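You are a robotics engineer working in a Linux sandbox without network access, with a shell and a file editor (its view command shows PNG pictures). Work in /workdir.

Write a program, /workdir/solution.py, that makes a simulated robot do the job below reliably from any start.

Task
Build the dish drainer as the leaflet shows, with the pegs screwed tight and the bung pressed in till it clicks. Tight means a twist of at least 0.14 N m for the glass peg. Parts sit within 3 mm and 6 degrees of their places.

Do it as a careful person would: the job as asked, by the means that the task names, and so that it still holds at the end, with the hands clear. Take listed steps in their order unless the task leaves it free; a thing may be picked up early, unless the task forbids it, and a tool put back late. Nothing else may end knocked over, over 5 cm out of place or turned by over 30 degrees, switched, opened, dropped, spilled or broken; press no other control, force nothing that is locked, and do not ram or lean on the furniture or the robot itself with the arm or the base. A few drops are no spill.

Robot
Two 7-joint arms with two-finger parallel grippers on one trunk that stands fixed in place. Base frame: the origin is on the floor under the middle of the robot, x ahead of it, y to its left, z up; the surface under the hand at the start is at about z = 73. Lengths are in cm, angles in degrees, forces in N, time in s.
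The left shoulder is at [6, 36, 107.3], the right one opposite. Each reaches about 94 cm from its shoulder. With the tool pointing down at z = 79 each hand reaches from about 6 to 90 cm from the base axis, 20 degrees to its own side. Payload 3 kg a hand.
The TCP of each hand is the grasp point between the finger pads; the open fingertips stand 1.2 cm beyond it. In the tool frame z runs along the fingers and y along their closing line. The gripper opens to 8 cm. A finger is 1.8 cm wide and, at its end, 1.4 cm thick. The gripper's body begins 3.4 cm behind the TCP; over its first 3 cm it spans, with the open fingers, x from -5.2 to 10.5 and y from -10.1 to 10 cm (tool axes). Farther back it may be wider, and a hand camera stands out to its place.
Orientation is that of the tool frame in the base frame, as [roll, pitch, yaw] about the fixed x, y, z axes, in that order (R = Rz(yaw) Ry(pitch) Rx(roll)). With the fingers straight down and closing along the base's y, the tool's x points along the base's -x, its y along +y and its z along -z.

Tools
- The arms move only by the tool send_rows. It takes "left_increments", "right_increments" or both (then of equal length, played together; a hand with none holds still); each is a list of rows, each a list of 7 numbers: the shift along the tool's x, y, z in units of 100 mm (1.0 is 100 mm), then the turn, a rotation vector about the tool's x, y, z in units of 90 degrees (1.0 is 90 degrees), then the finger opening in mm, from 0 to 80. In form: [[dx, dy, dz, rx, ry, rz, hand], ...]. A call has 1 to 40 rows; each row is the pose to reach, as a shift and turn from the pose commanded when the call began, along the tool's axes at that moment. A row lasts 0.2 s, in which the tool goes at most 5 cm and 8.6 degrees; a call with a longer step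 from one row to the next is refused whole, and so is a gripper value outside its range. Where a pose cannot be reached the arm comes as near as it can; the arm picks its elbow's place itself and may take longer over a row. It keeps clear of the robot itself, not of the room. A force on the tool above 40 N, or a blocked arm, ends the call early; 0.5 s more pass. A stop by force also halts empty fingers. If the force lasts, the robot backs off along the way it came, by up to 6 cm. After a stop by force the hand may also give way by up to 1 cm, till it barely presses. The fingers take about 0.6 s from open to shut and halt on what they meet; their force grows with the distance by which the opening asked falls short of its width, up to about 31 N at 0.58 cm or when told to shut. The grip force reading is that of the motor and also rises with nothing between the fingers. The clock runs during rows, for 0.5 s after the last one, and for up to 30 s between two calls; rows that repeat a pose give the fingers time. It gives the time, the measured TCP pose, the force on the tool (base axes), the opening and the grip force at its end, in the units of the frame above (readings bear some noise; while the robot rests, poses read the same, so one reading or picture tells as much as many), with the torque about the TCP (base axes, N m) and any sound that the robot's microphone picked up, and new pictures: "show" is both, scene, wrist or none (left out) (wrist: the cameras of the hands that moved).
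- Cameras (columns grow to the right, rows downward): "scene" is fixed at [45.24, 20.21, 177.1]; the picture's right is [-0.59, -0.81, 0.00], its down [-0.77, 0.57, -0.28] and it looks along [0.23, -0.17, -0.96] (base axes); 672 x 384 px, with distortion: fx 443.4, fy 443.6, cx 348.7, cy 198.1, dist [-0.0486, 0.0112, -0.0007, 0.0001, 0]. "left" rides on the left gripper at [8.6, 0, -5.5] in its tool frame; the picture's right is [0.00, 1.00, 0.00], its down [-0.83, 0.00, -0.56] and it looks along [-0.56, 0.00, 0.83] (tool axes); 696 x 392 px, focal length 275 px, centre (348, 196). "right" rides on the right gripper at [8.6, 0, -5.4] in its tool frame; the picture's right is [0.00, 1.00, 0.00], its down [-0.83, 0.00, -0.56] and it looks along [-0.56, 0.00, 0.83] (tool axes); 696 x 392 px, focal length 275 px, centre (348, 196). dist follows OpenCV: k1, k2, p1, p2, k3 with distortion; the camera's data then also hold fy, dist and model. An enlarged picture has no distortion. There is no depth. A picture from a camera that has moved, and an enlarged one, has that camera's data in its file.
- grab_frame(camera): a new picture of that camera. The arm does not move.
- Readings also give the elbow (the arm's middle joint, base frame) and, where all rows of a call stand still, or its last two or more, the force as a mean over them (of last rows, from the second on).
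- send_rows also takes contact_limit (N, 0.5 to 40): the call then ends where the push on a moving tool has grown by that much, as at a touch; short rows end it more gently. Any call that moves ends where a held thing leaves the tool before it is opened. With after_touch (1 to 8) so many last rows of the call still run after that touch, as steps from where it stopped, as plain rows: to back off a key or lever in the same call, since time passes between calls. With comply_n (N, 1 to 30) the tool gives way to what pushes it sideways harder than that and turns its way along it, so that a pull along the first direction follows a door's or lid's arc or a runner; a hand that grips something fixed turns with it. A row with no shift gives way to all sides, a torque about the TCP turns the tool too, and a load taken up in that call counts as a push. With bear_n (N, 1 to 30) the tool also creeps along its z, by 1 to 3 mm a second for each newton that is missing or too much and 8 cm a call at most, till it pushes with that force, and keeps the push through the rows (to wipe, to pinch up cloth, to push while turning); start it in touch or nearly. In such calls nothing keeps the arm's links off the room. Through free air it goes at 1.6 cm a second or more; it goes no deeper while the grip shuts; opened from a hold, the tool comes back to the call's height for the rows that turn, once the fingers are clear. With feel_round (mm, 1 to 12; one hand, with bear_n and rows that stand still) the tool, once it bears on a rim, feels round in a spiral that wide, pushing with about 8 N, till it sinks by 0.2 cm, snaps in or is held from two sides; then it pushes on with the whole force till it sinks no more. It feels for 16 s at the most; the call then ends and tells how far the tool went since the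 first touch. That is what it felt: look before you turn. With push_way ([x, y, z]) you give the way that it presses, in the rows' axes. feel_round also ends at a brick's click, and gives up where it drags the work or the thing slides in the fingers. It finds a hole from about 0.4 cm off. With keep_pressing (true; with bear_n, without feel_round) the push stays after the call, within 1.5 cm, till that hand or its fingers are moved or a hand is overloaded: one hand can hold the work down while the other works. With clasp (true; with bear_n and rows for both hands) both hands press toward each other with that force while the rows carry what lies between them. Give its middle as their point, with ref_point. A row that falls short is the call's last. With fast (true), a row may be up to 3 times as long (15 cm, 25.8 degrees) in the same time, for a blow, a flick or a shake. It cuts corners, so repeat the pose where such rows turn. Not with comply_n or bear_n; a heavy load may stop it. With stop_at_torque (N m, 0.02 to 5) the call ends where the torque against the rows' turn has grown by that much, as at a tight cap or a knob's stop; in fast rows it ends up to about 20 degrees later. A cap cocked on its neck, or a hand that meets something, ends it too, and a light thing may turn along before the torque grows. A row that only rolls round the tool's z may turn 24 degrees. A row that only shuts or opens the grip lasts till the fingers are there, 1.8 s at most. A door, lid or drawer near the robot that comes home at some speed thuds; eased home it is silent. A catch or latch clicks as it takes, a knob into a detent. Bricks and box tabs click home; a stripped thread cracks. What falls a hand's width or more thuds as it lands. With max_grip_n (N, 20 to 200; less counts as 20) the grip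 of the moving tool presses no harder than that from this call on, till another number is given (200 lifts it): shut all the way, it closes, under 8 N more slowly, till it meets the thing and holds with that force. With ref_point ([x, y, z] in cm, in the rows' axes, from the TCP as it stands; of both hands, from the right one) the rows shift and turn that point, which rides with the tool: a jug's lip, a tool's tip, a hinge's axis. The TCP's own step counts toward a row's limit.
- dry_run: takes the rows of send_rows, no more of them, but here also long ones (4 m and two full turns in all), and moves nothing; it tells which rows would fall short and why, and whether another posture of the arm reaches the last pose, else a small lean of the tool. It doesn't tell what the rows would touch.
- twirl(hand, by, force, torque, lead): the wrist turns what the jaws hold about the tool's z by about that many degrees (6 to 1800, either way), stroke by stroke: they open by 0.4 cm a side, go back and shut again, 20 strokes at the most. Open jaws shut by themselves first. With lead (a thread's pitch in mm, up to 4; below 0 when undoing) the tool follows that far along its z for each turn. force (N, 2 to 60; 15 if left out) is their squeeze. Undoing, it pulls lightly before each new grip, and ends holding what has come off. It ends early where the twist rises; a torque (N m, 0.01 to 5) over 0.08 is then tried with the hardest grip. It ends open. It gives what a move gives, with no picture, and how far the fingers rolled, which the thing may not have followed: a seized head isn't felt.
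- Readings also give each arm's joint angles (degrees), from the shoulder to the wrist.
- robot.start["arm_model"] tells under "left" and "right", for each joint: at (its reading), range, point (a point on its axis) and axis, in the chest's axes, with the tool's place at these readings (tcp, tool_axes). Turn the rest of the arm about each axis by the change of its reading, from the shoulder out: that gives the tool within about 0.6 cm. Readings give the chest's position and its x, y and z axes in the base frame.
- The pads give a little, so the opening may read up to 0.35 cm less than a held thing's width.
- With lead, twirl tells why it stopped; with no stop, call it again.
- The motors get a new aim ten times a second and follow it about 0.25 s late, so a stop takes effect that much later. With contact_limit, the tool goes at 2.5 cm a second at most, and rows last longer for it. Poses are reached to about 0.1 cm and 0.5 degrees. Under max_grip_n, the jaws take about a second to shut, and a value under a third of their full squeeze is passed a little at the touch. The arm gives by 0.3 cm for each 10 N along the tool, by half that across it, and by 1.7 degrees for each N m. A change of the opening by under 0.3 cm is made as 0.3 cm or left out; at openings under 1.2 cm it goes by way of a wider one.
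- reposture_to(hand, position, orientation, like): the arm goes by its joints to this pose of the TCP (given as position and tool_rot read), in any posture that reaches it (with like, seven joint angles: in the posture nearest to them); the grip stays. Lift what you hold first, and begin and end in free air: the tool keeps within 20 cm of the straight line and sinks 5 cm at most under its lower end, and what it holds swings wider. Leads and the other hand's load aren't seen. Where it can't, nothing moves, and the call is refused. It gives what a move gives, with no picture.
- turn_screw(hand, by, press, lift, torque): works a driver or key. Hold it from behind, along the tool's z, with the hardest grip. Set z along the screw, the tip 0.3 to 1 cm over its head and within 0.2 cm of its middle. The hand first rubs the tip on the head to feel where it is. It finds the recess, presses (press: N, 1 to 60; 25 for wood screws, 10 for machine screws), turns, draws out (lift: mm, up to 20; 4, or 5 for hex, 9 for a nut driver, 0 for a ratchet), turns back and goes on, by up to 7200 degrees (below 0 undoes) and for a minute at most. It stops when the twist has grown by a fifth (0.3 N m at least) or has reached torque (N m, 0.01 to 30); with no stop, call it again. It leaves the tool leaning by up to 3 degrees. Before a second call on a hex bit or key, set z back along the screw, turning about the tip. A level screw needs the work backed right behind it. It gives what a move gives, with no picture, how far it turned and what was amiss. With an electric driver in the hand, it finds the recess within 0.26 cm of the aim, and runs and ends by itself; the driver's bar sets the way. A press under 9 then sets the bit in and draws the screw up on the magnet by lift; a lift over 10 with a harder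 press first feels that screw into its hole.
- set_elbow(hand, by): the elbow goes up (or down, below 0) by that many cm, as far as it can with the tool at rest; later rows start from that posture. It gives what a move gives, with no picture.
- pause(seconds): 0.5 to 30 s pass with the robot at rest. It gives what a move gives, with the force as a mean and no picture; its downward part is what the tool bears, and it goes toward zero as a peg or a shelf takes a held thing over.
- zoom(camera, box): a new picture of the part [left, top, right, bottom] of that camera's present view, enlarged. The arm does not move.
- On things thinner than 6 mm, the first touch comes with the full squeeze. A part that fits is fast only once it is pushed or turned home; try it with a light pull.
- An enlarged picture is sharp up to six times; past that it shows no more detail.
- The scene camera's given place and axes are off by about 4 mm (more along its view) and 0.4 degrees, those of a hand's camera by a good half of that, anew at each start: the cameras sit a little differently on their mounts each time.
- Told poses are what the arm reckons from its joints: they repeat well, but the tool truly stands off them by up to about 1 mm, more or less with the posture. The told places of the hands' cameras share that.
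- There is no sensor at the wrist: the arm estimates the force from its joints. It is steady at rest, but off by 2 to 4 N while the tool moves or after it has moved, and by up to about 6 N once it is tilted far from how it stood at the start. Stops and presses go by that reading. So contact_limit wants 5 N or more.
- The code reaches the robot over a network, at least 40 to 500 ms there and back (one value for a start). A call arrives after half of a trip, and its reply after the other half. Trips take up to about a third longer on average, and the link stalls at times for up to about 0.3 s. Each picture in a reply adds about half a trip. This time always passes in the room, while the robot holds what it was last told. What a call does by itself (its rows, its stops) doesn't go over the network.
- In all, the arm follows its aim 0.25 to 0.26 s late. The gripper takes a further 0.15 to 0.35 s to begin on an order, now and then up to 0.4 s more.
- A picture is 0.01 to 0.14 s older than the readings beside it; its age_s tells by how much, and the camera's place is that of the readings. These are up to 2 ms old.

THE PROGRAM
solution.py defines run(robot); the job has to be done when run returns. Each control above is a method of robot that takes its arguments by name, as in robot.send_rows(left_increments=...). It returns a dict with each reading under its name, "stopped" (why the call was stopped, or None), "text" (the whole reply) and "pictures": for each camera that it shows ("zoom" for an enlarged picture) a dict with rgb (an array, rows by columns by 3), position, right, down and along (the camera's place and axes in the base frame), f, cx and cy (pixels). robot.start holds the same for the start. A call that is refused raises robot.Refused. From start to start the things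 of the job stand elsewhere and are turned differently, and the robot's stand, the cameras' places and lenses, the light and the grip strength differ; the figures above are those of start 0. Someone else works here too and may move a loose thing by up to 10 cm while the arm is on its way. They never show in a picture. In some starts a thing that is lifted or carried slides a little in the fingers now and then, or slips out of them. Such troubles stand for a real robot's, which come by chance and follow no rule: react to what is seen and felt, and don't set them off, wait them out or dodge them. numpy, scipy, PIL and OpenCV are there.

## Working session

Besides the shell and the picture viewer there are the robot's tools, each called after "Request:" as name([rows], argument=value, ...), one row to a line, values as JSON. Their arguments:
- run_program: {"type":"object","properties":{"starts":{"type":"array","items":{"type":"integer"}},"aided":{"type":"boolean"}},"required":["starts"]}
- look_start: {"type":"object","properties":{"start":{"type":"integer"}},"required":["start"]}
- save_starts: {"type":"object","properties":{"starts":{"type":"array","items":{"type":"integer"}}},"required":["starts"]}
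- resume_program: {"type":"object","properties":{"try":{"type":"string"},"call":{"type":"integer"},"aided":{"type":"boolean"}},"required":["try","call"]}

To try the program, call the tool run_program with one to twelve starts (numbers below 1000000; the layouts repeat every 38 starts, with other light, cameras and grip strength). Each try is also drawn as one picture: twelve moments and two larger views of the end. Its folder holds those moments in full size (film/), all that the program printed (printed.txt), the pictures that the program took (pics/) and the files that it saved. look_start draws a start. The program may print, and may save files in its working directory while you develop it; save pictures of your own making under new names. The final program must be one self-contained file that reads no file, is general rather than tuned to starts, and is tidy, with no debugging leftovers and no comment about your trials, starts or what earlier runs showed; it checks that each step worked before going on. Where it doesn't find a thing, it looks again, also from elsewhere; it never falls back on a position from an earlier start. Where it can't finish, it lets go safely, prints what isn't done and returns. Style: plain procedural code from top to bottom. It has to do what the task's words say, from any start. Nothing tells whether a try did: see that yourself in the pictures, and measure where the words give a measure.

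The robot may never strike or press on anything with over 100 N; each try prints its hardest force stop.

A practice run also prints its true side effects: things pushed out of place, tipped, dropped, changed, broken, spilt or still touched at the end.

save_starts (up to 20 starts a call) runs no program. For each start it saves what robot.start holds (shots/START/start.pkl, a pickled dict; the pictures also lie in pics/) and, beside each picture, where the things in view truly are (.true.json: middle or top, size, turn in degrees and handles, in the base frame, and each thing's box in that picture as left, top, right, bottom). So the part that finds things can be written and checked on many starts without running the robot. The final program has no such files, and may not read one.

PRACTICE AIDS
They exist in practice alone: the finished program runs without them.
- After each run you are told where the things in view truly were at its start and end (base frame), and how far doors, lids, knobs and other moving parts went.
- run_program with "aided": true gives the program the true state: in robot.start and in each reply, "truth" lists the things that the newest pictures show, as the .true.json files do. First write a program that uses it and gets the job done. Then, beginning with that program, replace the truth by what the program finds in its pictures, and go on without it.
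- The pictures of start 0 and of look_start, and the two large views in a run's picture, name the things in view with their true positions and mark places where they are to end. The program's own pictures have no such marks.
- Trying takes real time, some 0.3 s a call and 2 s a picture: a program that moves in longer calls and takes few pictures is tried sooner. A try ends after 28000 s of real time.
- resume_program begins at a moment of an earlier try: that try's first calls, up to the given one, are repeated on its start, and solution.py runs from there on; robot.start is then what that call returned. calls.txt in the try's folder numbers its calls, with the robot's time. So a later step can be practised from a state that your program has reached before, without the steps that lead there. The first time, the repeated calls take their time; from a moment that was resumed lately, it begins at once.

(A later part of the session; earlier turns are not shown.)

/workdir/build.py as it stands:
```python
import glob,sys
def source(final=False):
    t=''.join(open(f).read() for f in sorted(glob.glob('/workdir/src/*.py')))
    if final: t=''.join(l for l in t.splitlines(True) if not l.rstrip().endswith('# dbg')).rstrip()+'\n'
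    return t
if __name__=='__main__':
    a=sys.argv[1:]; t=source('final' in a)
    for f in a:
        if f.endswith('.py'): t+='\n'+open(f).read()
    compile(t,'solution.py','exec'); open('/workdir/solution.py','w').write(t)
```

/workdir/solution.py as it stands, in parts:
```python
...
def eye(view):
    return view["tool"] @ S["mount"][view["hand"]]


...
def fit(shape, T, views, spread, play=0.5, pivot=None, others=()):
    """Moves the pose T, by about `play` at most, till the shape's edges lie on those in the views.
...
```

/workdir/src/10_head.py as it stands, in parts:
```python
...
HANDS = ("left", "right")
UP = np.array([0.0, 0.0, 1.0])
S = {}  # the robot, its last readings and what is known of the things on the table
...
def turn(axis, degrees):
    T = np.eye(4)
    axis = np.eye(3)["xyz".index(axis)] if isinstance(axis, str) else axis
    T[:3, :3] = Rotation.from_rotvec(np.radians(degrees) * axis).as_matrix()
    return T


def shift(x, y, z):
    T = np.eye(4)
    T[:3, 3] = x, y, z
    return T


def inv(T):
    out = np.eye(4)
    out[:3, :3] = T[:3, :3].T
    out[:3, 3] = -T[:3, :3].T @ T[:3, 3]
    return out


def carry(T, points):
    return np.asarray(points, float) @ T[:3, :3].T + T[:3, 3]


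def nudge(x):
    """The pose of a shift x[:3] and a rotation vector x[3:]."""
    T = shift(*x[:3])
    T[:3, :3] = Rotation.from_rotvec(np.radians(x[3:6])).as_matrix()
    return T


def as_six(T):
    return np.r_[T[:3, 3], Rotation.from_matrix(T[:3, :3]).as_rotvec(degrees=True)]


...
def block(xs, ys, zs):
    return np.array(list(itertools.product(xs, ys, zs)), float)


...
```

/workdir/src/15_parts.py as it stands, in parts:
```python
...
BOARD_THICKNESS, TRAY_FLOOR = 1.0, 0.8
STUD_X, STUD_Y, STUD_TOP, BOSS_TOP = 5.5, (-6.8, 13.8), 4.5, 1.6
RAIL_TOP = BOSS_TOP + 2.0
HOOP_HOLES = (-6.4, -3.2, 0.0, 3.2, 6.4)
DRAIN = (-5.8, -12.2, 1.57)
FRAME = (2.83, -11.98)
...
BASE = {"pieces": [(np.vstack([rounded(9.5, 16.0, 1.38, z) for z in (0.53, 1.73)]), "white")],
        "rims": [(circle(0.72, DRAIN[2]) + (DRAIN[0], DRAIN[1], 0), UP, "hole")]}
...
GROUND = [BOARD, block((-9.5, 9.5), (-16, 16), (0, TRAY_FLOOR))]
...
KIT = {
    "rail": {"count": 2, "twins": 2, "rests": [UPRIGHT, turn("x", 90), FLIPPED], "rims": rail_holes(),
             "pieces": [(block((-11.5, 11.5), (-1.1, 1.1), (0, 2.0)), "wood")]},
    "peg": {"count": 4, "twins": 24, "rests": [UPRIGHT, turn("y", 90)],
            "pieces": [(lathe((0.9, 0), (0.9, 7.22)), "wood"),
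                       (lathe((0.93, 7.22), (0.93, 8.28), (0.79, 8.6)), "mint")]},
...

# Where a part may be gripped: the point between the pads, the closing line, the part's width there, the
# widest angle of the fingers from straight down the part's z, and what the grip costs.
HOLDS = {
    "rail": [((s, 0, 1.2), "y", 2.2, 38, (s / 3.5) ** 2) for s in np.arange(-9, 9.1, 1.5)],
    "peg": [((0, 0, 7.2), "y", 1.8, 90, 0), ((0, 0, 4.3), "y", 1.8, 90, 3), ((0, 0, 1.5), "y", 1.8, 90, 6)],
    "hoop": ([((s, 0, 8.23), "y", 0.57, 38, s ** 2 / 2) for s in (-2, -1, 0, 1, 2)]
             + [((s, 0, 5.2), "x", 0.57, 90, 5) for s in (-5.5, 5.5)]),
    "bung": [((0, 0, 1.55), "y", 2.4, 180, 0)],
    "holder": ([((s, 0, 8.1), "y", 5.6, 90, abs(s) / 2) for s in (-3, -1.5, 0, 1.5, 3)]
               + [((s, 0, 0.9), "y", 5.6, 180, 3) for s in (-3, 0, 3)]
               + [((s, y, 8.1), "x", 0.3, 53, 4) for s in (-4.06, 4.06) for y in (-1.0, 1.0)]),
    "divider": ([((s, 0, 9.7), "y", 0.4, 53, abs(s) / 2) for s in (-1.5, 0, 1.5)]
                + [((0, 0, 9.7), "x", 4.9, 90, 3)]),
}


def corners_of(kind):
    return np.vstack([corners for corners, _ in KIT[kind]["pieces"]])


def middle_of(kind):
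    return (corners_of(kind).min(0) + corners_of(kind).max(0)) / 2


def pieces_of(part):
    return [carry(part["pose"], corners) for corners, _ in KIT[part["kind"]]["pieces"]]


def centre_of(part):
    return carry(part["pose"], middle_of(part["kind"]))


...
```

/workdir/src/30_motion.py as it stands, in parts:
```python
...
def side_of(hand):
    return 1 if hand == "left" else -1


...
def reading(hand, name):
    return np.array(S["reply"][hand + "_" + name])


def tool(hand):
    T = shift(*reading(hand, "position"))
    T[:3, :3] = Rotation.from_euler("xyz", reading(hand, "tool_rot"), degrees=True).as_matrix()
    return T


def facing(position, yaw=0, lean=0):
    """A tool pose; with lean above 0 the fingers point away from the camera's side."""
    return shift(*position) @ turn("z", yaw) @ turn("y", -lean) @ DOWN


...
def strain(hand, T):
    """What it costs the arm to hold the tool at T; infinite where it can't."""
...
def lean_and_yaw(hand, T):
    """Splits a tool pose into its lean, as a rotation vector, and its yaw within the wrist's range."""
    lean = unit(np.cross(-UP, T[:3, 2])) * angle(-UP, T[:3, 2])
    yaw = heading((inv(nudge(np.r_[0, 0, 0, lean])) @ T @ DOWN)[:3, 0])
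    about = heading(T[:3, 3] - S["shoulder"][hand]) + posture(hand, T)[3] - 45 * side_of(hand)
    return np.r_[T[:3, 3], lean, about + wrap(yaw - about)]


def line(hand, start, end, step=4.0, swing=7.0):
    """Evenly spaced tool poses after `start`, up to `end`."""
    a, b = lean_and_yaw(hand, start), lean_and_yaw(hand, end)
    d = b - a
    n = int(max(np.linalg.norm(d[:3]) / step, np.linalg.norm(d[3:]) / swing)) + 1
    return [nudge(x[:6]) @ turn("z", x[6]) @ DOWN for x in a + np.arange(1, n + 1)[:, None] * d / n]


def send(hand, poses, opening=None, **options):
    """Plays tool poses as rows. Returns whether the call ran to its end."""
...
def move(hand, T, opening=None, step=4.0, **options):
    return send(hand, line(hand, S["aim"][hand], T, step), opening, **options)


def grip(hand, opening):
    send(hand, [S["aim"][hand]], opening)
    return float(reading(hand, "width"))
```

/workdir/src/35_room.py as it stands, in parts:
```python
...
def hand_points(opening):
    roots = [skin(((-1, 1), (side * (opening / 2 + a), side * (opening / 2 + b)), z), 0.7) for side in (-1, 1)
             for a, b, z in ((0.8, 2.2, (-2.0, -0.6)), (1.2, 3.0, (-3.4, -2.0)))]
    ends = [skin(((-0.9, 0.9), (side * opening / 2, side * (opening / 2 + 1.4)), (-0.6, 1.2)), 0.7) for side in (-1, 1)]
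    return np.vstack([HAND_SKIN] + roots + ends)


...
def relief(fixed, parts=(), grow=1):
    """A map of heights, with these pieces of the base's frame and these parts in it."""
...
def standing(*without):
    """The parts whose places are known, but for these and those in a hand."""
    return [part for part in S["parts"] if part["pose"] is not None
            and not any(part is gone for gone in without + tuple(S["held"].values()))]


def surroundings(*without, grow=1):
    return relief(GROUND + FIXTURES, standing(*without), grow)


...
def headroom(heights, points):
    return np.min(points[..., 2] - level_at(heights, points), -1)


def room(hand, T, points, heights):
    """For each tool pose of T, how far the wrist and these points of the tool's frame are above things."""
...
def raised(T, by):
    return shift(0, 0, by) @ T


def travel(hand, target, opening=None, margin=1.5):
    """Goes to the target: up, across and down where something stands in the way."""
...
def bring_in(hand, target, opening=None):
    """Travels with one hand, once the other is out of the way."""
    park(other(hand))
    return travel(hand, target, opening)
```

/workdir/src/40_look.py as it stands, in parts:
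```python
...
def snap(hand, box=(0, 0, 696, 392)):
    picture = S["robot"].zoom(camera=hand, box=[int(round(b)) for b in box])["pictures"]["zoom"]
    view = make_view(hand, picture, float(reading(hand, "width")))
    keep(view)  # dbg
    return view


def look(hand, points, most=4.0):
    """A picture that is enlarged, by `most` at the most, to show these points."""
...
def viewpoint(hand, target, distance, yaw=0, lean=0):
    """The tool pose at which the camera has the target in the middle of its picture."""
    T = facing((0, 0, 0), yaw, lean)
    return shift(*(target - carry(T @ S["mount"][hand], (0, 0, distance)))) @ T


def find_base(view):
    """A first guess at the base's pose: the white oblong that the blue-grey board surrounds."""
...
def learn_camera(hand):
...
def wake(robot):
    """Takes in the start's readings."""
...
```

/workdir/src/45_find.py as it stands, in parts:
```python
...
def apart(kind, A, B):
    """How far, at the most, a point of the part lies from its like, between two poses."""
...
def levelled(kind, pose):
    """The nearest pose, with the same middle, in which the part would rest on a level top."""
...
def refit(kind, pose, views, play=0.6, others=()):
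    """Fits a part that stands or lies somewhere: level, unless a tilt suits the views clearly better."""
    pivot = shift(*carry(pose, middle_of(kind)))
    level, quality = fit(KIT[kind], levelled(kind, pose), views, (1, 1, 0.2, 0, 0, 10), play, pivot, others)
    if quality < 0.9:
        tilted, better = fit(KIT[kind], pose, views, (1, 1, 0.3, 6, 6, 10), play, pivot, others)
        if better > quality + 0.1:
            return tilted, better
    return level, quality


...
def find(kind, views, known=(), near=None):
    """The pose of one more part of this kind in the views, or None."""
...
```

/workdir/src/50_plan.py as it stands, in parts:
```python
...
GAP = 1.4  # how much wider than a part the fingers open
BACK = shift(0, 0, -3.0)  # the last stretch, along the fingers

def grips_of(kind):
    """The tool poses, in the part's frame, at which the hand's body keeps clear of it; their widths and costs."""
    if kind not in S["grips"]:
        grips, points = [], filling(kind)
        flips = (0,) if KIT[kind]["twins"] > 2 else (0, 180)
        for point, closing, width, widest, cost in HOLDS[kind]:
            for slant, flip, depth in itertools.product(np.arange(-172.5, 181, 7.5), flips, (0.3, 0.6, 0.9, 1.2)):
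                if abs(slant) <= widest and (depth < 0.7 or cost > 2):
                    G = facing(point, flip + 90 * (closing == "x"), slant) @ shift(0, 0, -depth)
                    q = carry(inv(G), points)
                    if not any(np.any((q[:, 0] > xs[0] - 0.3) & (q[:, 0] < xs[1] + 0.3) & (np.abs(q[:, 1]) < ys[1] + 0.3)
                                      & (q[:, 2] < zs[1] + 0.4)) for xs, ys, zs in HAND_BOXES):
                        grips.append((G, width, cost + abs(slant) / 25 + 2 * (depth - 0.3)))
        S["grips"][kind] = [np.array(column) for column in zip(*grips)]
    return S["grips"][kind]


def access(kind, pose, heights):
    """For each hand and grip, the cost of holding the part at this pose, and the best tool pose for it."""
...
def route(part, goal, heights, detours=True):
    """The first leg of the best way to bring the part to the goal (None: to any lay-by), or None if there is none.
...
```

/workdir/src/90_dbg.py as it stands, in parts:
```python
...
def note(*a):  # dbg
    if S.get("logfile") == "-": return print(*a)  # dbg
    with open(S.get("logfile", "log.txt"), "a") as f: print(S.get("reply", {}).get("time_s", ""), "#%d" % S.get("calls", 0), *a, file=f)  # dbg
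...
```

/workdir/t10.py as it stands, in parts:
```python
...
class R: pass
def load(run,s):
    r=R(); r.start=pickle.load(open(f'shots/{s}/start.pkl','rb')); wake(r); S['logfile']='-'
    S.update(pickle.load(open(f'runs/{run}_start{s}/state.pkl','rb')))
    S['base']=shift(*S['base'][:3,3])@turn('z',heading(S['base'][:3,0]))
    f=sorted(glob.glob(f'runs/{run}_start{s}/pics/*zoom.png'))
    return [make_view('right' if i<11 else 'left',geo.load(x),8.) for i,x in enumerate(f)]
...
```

```bash
cd /workdir && python3 - <<'E'
p='src/50_plan.py'; t=open(p).read()
t=t.replace('''            for slant, flip, depth in itertools.product(np.arange(-172.5, 181, 7.5), flips, (0.3, 0.6, 0.9, 1.2)):
                if abs(slant) <= widest and (depth < 0.7 or cost > 2):
                    G = facing(point, flip + 90 * (closing == "x"), slant) @ shift(0, 0, -depth)
''','''            for slant, flip, (x, z) in itertools.product(np.arange(-172.5, 181, 7.5), flips, ON_PAD[:choices]):
                if abs(slant) <= widest:
                    G = facing(point, flip + 90 * (closing == "x"), slant) @ shift(-x, 0, -z)
''')
t=t.replace("for point, closing, width, widest, cost in HOLDS","for point, closing, width, widest, choices, cost in HOLDS")
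t=t.replace("cost + abs(slant) / 25 + 2 * (depth - 0.3)","cost + min(abs(slant), 60) / 25 + 2 * np.hypot(x, z - 0.3)")
t=t.replace('''

def grips_of''','''ON_PAD = [(0, 0.3), (0, 0.6), (0, 0.95), (0.45, 0.6), (-0.45, 0.6), (0.45, 0.9), (-0.45, 0.9), (0.7, 1.05), (-0.7, 1.05)]


def grips_of''')
open(p,'w').write(t)
p='src/15_parts.py'; t=open(p).read()
a=t.index('# Where a part may be gripped'); b=t.index('def corners_of')
t=t[:a]+'''# Where a part may be gripped: the point between the pads, the closing line, the part's width there, the
# widest slant of the fingers from the part's z, how many places on the pad may serve, and the grip's cost.
HOLDS = {
    "rail": [((s, 0, 1.2), "y", 2.2, 38, 2, (s / 3.5) ** 2) for s in np.arange(-9, 9.1, 1.5)],
    "peg": [((0, 0, 7.2), "y", 1.8, 90, 3, 0), ((0, 0, 4.3), "y", 1.8, 90, 3, 4)],
    "hoop": ([((s, 0, 8.23), "y", 0.57, 38, 1, s ** 2 / 2) for s in (-2, -1, 0, 1, 2)]
             + [((s, 0, 5.2), "x", 0.57, 90, 9, 5) for s in (-5.5, 5.5)]),
    "bung": [((0, 0, 1.4), "y", 2.4, 180, 7, 0)],
    "holder": ([((s, 0, 8.1), "y", 5.6, 90, 2, abs(s) / 2) for s in (-3, -1.5, 0, 1.5, 3)]
               + [((s, 0, 0.9), "y", 5.6, 180, 1, 3) for s in (-3, 0, 3)]
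               + [((s, y, 8.1), "x", 0.3, 53, 1, 4) for s in (-4.06, 4.06) for y in (-1.0, 1.0)]),
    "divider": ([((s, 0, 9.7), "y", 0.4, 53, 2, abs(s) / 2) for s in (-1.5, 0, 1.5)]
                + [((0, 0, 9.7), "x", 4.9, 90, 9, 3)]),
}


'''+t[b:]
open(p,'w').write(t)
p='src/45_find.py'; t=open(p).read()
t=t.replace('''    level, quality = fit(KIT[kind], levelled(kind, pose), views, (1, 1, 0.2, 0, 0, 10), play, pivot, others)
''','''    level = levelled(kind, pose)
    gap = headroom(relief(GROUND, grow=0), carry(level, corners_of(kind)))
    down = abs(gap) < 0.4 and (kind, round(level[2, 2])) != ("hoop", 1)
    level, quality = fit(KIT[kind], raised(level, -gap * down), views, (1, 1, 0.2 * (not down), 0, 0, 10), play, pivot,
                         others)
''')
t+='''

def look_around(target, distance, span, hand=None):
    """Views of a place, `span` to each side, from up to three directions."""
    hand = hand or min(HANDS, key=lambda h: np.linalg.norm(target - S["shoulder"][h]))
    heights, views = surroundings(grow=4), []
    for yaws in ((-80, -55, -30), (0,), (80, 55, 30)):
        for yaw, lean, farther in itertools.product(yaws, (0, 15, 30), (0, 7)):
            T = viewpoint(hand, target, distance + farther, yaw, lean)
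            if strain(hand, T) < 3 and room(hand, T[None], hand_points(8), heights)[0] > 1.5:
                bring_in(hand, T, 8.0)
                views.append(look(hand, target + block((-span, span), (-span, span), (0,))))
                break
    return views


def survey(hand, place):
    """Looks over a part of the table and notes the parts whose places aren't known."""
    target = carry(S["base"], place)
    views = look_around(target, 38, 30, hand)
    for kind in KIT:
        for part in S["parts"]:
            if views and part["kind"] == kind and part["pose"] is None:
                part["pose"] = find(kind, views, standing(), (target[0], target[1], 30))
                if part["pose"] is None:
                    break
                part["seen"] = centre_of(part)


def inspect(part):
    """Looks closely, from several sides, where the part was last seen. Returns whether it is there."""
    part["pose"], target = None, part["seen"]
    size = np.linalg.norm(np.ptp(corners_of(part["kind"]), axis=0)) / 2
    views = look_around(target, 20 + size / 2, size + 3)
    if views:
        part["pose"] = find(part["kind"], views, standing(), (target[0], target[1], size + 4))
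    if part["pose"] is not None:
        part["seen"], part["inspected"] = centre_of(part), True
    return part["pose"] is not None


def locate(part):
    """Looks for a part, first round its last place and then all over the table."""
    places = [(x, y, 0) for x in (0, -24) for y in (-30, 0, 30)] + [(20, -40, 0), (20, 40, 0)]
    if part["seen"] is not None:
        last = carry(inv(S["base"]), part["seen"]) * (1, 1, 0)
        places = [last] + sorted(places, key=lambda place: np.linalg.norm(place - last))
    for place in places:
        part["pose"] = None
        survey(None, place)
        if part["pose"] is not None and inspect(part):
            return True
    return False
'''
open(p,'w').write(t)
E
cat > src/60_handle.py <<'E'


# ---------------------------------------------------------------- taking and leaving

def silhouettes(*without):
    return [piece for part in standing(*without) for piece in pieces_of(part)]


def in_front(view, part):
    """The pieces of other parts that are nearer to the camera than this one."""
    distance = np.linalg.norm(centre_of(part) - eye(view)[:3, 3])
    return [piece for piece in silhouettes(part) if np.linalg.norm(piece.mean(0) - eye(view)[:3, 3]) < distance]


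def holding(hand):
    """Whether the fingers are still as far apart as the part is wide; if not, the part counts as lost."""
    part = S["held"].get(hand)
    if part and reading(hand, "width") < max(part["width"] - 0.45, 0.15):
        note("LOST", part["kind"], S["reply"]["stopped"])  # dbg
        part.update(seen=tool(hand)[:3, 3] * (1, 1, 0) + UP * S["base"][2, 3], pose=None, inspected=False)
        del S["held"][hand]
    return hand in S["held"]


def back_off(hand, opening=None):
    """Draws the open fingers away from what they were round."""
    if opening is not None:
        grip(hand, opening)
    back = S["aim"][hand] @ BACK
    send(hand, line(hand, S["aim"][hand], back, 1.5) + line(hand, back, raised(back, 5)))


def take(part, leg):
    """Looks at the part once more, grips it and lifts it. Returns whether the hand holds it."""
    hand, kind = leg["hand"], part["kind"]
    opening = min(leg["width"] + GAP, 8.0)
    bring_in(hand, raised(leg["take"] @ BACK, 5), opening)
    view = look(hand, np.vstack(pieces_of(part)), 2.0)
    pose, quality = refit(kind, part["pose"], [view], 0.7, in_front(view, part))
    note("take", kind, hand, "q%.2f" % quality, as_six(inv(part["pose"]) @ pose), pose[:3, 3])  # dbg
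    if quality < 0.55:
        part["pose"] = None
        return False
    moved, T = apart(kind, pose, part["pose"]), pose @ inv(part["pose"]) @ leg["take"]
    part["pose"], part["seen"] = pose, carry(pose, middle_of(kind))
    if moved > 0.8:
        return False
    move(hand, T @ BACK)
    move(hand, T, step=0.5, contact_limit=8)
    if np.linalg.norm(tool(hand)[:3, 3] - T[:3, 3]) < 0.3 and -0.35 < grip(hand, 0) - leg["width"] < 0.25:
        S["held"][hand] = part
        part.update(in_hand=inv(leg["grip"]), width=leg["width"], inspected=False)
        move(hand, raised(S["aim"][hand], 3), step=0.8)
        return holding(hand)
    back_off(hand, opening)
    part["pose"] = None
    return False


def check_grip(hand, view):
    """Finds from the view how the part now lies between the fingers. Returns how well it was seen."""
    part = S["held"][hand]
    spread = (0.5, 0.05, 0.5, 4 if part["kind"] == "hoop" else 1, 5, 0.5)
    pose, quality = fit(KIT[part["kind"]], view["tool"] @ part["in_hand"], [view], spread, 0.4, view["tool"])
    note("in hand", part["kind"], "q%.2f" % quality, as_six(inv(view["tool"]) @ pose @ inv(part["in_hand"])))  # dbg
    if quality > 0.4:
        part["in_hand"] = inv(view["tool"]) @ pose
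    return quality


def let_go(hand):
    part = S["held"].pop(hand)
    part["pose"] = tool(hand) @ part["in_hand"]
    part["seen"] = centre_of(part)
    back_off(hand, min(part["width"] + GAP, 8.0))


def set_down(hand, target):
    """Stands the held part on the table, at this pose."""
    part = S["held"][hand]
    travel(hand, raised(target, 2) @ inv(part["in_hand"]))
    if holding(hand):
        check_grip(hand, snap(hand))
        T = target @ inv(part["in_hand"])
        move(hand, raised(T, 0.6))
        move(hand, raised(T, -0.15), step=0.15, contact_limit=6)
    if holding(hand):
        let_go(hand)
        part["pose"] = target


def clear_way(part):
    """Moves aside the loose part that most hinders the hand at this one. Returns whether there was one."""
    def ease(neighbour):
        return np.min(access(part["kind"], part["pose"], surroundings(part, neighbour))[0] + grips_of(part["kind"])[2])

    def distance(neighbour):
        return np.linalg.norm(centre_of(neighbour) - centre_of(part))

    loose = [p for p in standing(part) if not p["fitted"] and distance(p) < 16]
    for neighbour in sorted(loose, key=lambda p: (ease(p), distance(p))):
        leg = route(neighbour, None, surroundings(neighbour))
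        note("clear way", neighbour["kind"], centre_of(neighbour), leg is not None)  # dbg
        if leg:
            if take(neighbour, leg):
                set_down(leg["hand"], leg["leave"] @ inv(leg["grip"]))
            return True
    return False


def fetch(kind, goal):
    """Gets a part of this kind into a hand that can fit it. Returns the hand and the part's pose to be, or None."""
    for _ in range(12):
        loose = [part for part in S["parts"] if part["kind"] == kind and not part["fitted"]]
        for part in loose:
            if part["pose"] is None and not part.get("missing"):
                part["missing"] = not locate(part)
            if part["pose"] is not None and kind == "bung" and not part["inspected"] and not inspect(part):
                part["missing"] = not locate(part)
        loose = [part for part in loose if part["pose"] is not None]
        if not loose:
            return None
        direct = [route(part, goal, surroundings(part), False) for part in loose]
        order = np.argsort([leg["cost"] if leg else np.inf for leg in direct], kind="stable")
        for part in [loose[k] for k in order]:
            leg = route(part, goal, surroundings(part))
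            if leg:
                break
        if leg:
            note("leg", kind, leg["hand"], "%.1f" % leg["cost"], "last" * leg["last"], lean_and_yaw(leg["hand"], leg["take"]), lean_and_yaw(leg["hand"], leg["leave"]))  # dbg
        if not leg:
            if not clear_way(loose[0]):
                return None
        elif take(part, leg):
            if leg["last"]:
                return leg["hand"], leg["leave"] @ inv(leg["grip"])
            set_down(leg["hand"], leg["leave"] @ inv(leg["grip"]))
    return None
E
cat > src/70_fit.py <<'E'


# ---------------------------------------------------------------- fitting

def assembly():
    """The shape, in the base's frame, of the base with its studs and rails."""
    shape = {"pieces": list(BASE["pieces"]), "rims": list(BASE["rims"])}
    return shape


def sight(hand, target):
    """From a view at the place: how the part lies in the hand, and the tool pose that puts it at the target."""
    part, view = S["held"][hand], snap(hand)
    check_grip(hand, view)
    hiding = silhouettes() + [carry(view["tool"] @ part["in_hand"], corners) for corners, _ in KIT[part["kind"]]["pieces"]]
    base, quality = fit(assembly(), S["base"], [view], (0.05, 0.05, 0.02, 0, 0, 0.1), 0.25, None, hiding)
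    note("sight q%.2f" % quality, as_six(inv(S["base"]) @ base), "at target", (base @ inv(S["base"]) @ target)[:3, 3] - target[:3, 3])  # dbg
    if quality > 0.5:
        target = base @ inv(S["base"]) @ target
    return target @ inv(part["in_hand"])


def line_up(hand, T):
    """Brings the tool to T as nearly as the arm allows."""
    move(hand, T, step=1.0)
    corners = carry(S["held"][hand]["in_hand"], corners_of(S["held"][hand]["kind"]))
    for _ in range(4):
        miss = (carry(T, corners) - carry(tool(hand), corners))[:, :2]
        note("   miss %.3f" % np.linalg.norm(miss, axis=1).max())  # dbg
        if np.linalg.norm(miss, axis=1).max() < 0.05:
            break
        move(hand, S["aim"][hand] @ nudge(0.8 * as_six(inv(tool(hand)) @ T)))


def insert(hand, target, depth, force, slack=0.2):
    """Lowers the held part by `depth` into its place. Returns whether it went home."""
    part = S["held"][hand]
    travel(hand, raised(target, depth + 1.5) @ inv(part["in_hand"]))
    for dx, dy in ((0, 0), (0, 0), (0.12, 0), (-0.12, 0), (0, 0.12), (0, -0.12)):
        if not holding(hand):
            return False
        T = shift(dx, dy, 0) @ sight(hand, target)
        line_up(hand, raised(T, depth + 0.3))
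        move(hand, raised(S["aim"][hand], -depth - 0.6), step=0.15, contact_limit=force)
        short = tool(hand)[2, 3] - T[2, 3]
        note("insert", part["kind"], "short %.2f" % short, "of", depth)  # dbg
        if short < slack:
            return holding(hand)
        move(hand, raised(T, depth + 1.5), step=1.0)
    return False


def in_place(part, hand):
    """Looks whether the part sits where it was left."""
    view = look(hand, np.vstack(pieces_of(part)), 2.0)
    pose, quality = fit(KIT[part["kind"]], part["pose"], [view], (0.3, 0.3, 0.3, 3, 3, 3), 0.5,
                        shift(*centre_of(part)), in_front(view, part))
    note("in place", part["kind"], "q%.2f" % quality, as_six(inv(S["base"]) @ pose), "apart %.2f" % apart(part["kind"], pose, part["pose"]))  # dbg
    return True


def install(kind, goal, depth, force, slack=0.2):
    """Fetches a part of this kind and fits it at the goal, a pose in the base's frame. Returns the part, or None."""
    for _ in range(3):
        got = fetch(kind, S["base"] @ goal)
        if got is None:
            return None
        hand, target = got
        part = S["held"][hand]
        if insert(hand, target, depth, force, slack):
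            let_go(hand)
            part["pose"], part["fitted"] = target, True
            if in_place(part, hand):
                return part
        elif holding(hand):
            raise RuntimeError("stuck " + kind)  # dbg
    return None


def get_ready(robot):
    wake(robot)
    S["base"] = shift(70, 0, 74)
    move("left", facing((46, 42, 105)))
    move("right", facing((54, -5, 110)))
    S["base"] = find_base(snap("right"))
    bases = []
    for kind in KIT:
        S["parts"] += [{"kind": kind, "pose": None, "seen": None, "fitted": False, "inspected": False}
                       for _ in range(KIT[kind]["count"])]
    for hand in ("right", "left"):
        S["base"], quality = learn_camera(hand)
        bases.append(as_six(S["base"]) * (1, 1, 1, 0, 0, 1))
        S["base"] = nudge(np.mean(bases, 0))
        survey(hand, (1, 28 * side_of(hand), 0))
E
cat > src/91_dev.py <<'E'
def checkpoint(name):  # dbg
    note("CHECKPOINT", name, "call", S["calls"])  # dbg
    pickle.dump({k: v for k, v in S.items() if k not in ("robot", "reply", "grips")}, open("cp_%s.pkl" % name, "wb"))  # dbg
def restore(robot, blob):  # dbg
    import base64, zlib  # dbg
    S.update(pickle.loads(zlib.decompress(base64.b64decode(blob))), robot=robot, reply=robot.start, grips={})  # dbg
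E
cat > e6.py <<'E'
def run(robot):
    try:
        get_ready(robot); checkpoint('ready')
        for x in (STUD_X,-STUD_X): install('rail',shift(x,3.5,BOSS_TOP)@turn('z',90),STUD_TOP-BOSS_TOP,12)
        checkpoint('rails')
        install('peg',shift(-STUD_X,STUD_Y[0],STUD_TOP-0.3),0.3,8,0.25)
        checkpoint('peg')
        for y in HOOP_HOLES[2:4]: install('hoop',shift(0,3.5+y,RAIL_TOP-1.6),1.6,10,1.0)
        checkpoint('hoops')
        install('bung',shift(*DRAIN[:2],DRAIN[2]-0.77),0.77,10,0.65)
        checkpoint('bung')
        install('holder',shift(*FRAME,TRAY_FLOOR),0.95,10,0.5)
        checkpoint('holder')
        install('divider',shift(*FRAME,TRAY_FLOOR+0.3)@turn('z',90),8.7,10,1.0)
        checkpoint('divider')
    except Exception:
        note(traceback.format_exc()); print(traceback.format_exc()[-400:])
E
python3 build.py e6.py; python3 t13.py 8 & python3 t13.py 19 13; wait; sed -i 's/^def load(run,s):/def load(run,s):/' t10.py; python3 t10.py 0 8 & python3 t10.py 13 15; wait
```

```text
8 [66.5 -6.5] 3s rai:r[5.1 y-0/0>y90/0 s0.0] ; rai:NONE; peg:r[4.8 y-0/8>y15/8 s0.0] ; peg:r[5.8 y-0/8>y180/8 s0.0] ; peg:r[4.1 y-0/0>y15/0 s0.0] ; peg:r[4.1 y-0/0>y45/0 s0.0] ; hoo:l[5.5 y-0/0>y-0/0 s0.0] ; hoo:l[5.4 y-0/0>y-0/0 s0.0] ; hoo:l[4.3 y-0/0>y-0/0 s0.0] ; hoo:l[4.3 y-0/0>y-0/0 s0.0] ; hoo:l[4.2 y-0/0>y-0/0 s0.0] ; bun:NONE; hol:r[5.7 y114/8>y-0/8 s0.0] ; div:r[6.0 y90/0>y90/0 s0.0] 
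19 [76.5  3.5] 8s rai:r[19.3 y-0/0>y60/0 s-0.0] l[14.5 y-120/15>y-90/15 s-3.0] ; rai:NONE(ok w/o pegs); peg:r[7.2 y-0/15>y-165/15 s0.0] ; peg:r[9.1 y-0/0>y30/0 s0.0] l[5.0 y-45/8>y-15/8 s0.0] ; peg:r[4.1 y-0/0>y30/0 s0.0] ; peg:r[7.7 y-0/15>y45/15 s0.0] ; hoo:l[8.2 y-0/0>y-0/0 s-1.0] ; hoo:l[6.9 y-0/0>y-0/0 s-1.0] ; hoo:l[5.1 y-0/8>y-0/8 s0.0] ; hoo:l[5.1 y-0/8>y-0/8 s0.0] ; hoo:l[5.0 y-0/8>y-0/8 s0.0] ; bun:NONE; hol:l[9.7 y5/0>y-0/0 s0.0] r[5.5 y-0/8>y-0/8 s0.0] ; div:l[19.0 y-0/30>y180/30 s0.0] 
13 [66.5  3.5] 10s rai:l[6.8 y5/0>y-90/0 s-1.5] ; rai:NONE(ok w/o pegs); peg:r[4.9 y-0/8>y30/8 s0.0] ; peg:r[8.3 y-0/23>y-150/23 s0.0] ; peg:r[4.0 y-0/0>y30/0 s0.0] ; peg:r[4.0 y-0/0>y45/0 s0.0] ; hoo:l[5.4 y-0/0>y-0/0 s0.0] ; hoo:l[5.3 y-0/0>y-0/0 s0.0] ; hoo:l[4.2 y-0/0>y-0/0 s0.0] ; hoo:l[4.2 y-0/0>y-0/0 s0.0] ; hoo:l[4.1 y-0/0>y-0/0 s0.0] ; bun:NONE; hol:l[5.7 y-15/0>y-0/0 s0.0] ; div:l[6.3 y-90/0>y-90/0 s0.0] 
0 26s rail [-0.08  0.02  0.26] t7/0; ra 0.20; pe 0.18; pe 0.16; pe 0.15; pe 0.14; bu 0.26; bu 0.13; ho 0.13; ho 0.12; ho 0.12; ho 0.11; ho 0.11; ho 0.12; di 0.09
8 26s rail [-0.06 -0.02  0.01] t7/0; ra 0.11; pe 0.15; pe 0.07; pe 0.04; pe 0.03; bung [ 0.41 -0.18 -0.03] t90/90; bu 0.08; ho 0.04; ho 0.01; ho 0.00; ho 0.01; ho 0.04; ho 0.02; di 0.12
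13 28s ra 0.09; ra 0.09; pe 0.19; pe 0.18; pe 0.16; pe 0.13; bu 0.07; bu 0.08; ho 0.05; ho 0.10; ho 0.10; ho 0.08; ho 0.10; ho 0.08; di 0.13
15 25s ra 0.09; ra 0.11; peg [ 0.18  0.03 -0.53] t0/0; peg [ 0.05  0.05 -0.4 ] t0/0; pe 0.05; pe 0.08; bu 0.29; bu 0.05; ho 0.33; ho 0.10; ho 0.10; ho 0.11; ho 0.13; ho 0.14; di 0.11
```

```bash
cd /workdir && ls && wc -l src/*.py
```

```text
build.py
e1.py
e2.py
e3.py
e4.py
e5.py
e6.py
geo.py
lib0.py
lib1.py
mont.py
pics
runs
shots
solution.py
src
start0
t1.py
t10.py
t11.py
t12.py
t13.py
t14.py
t2.py
t3.py
t4.py
t5.py
t6.py
t7.py
t8.py
t9.py
v
   93 src/10_head.py
  111 src/15_parts.py
  242 src/20_vision.py
  106 src/30_motion.py
  111 src/35_room.py
  115 src/40_look.py
  225 src/45_find.py
   90 src/50_plan.py
  138 src/60_handle.py
   94 src/70_fit.py
   17 src/90_dbg.py
    6 src/91_dev.py
 1348 total
```

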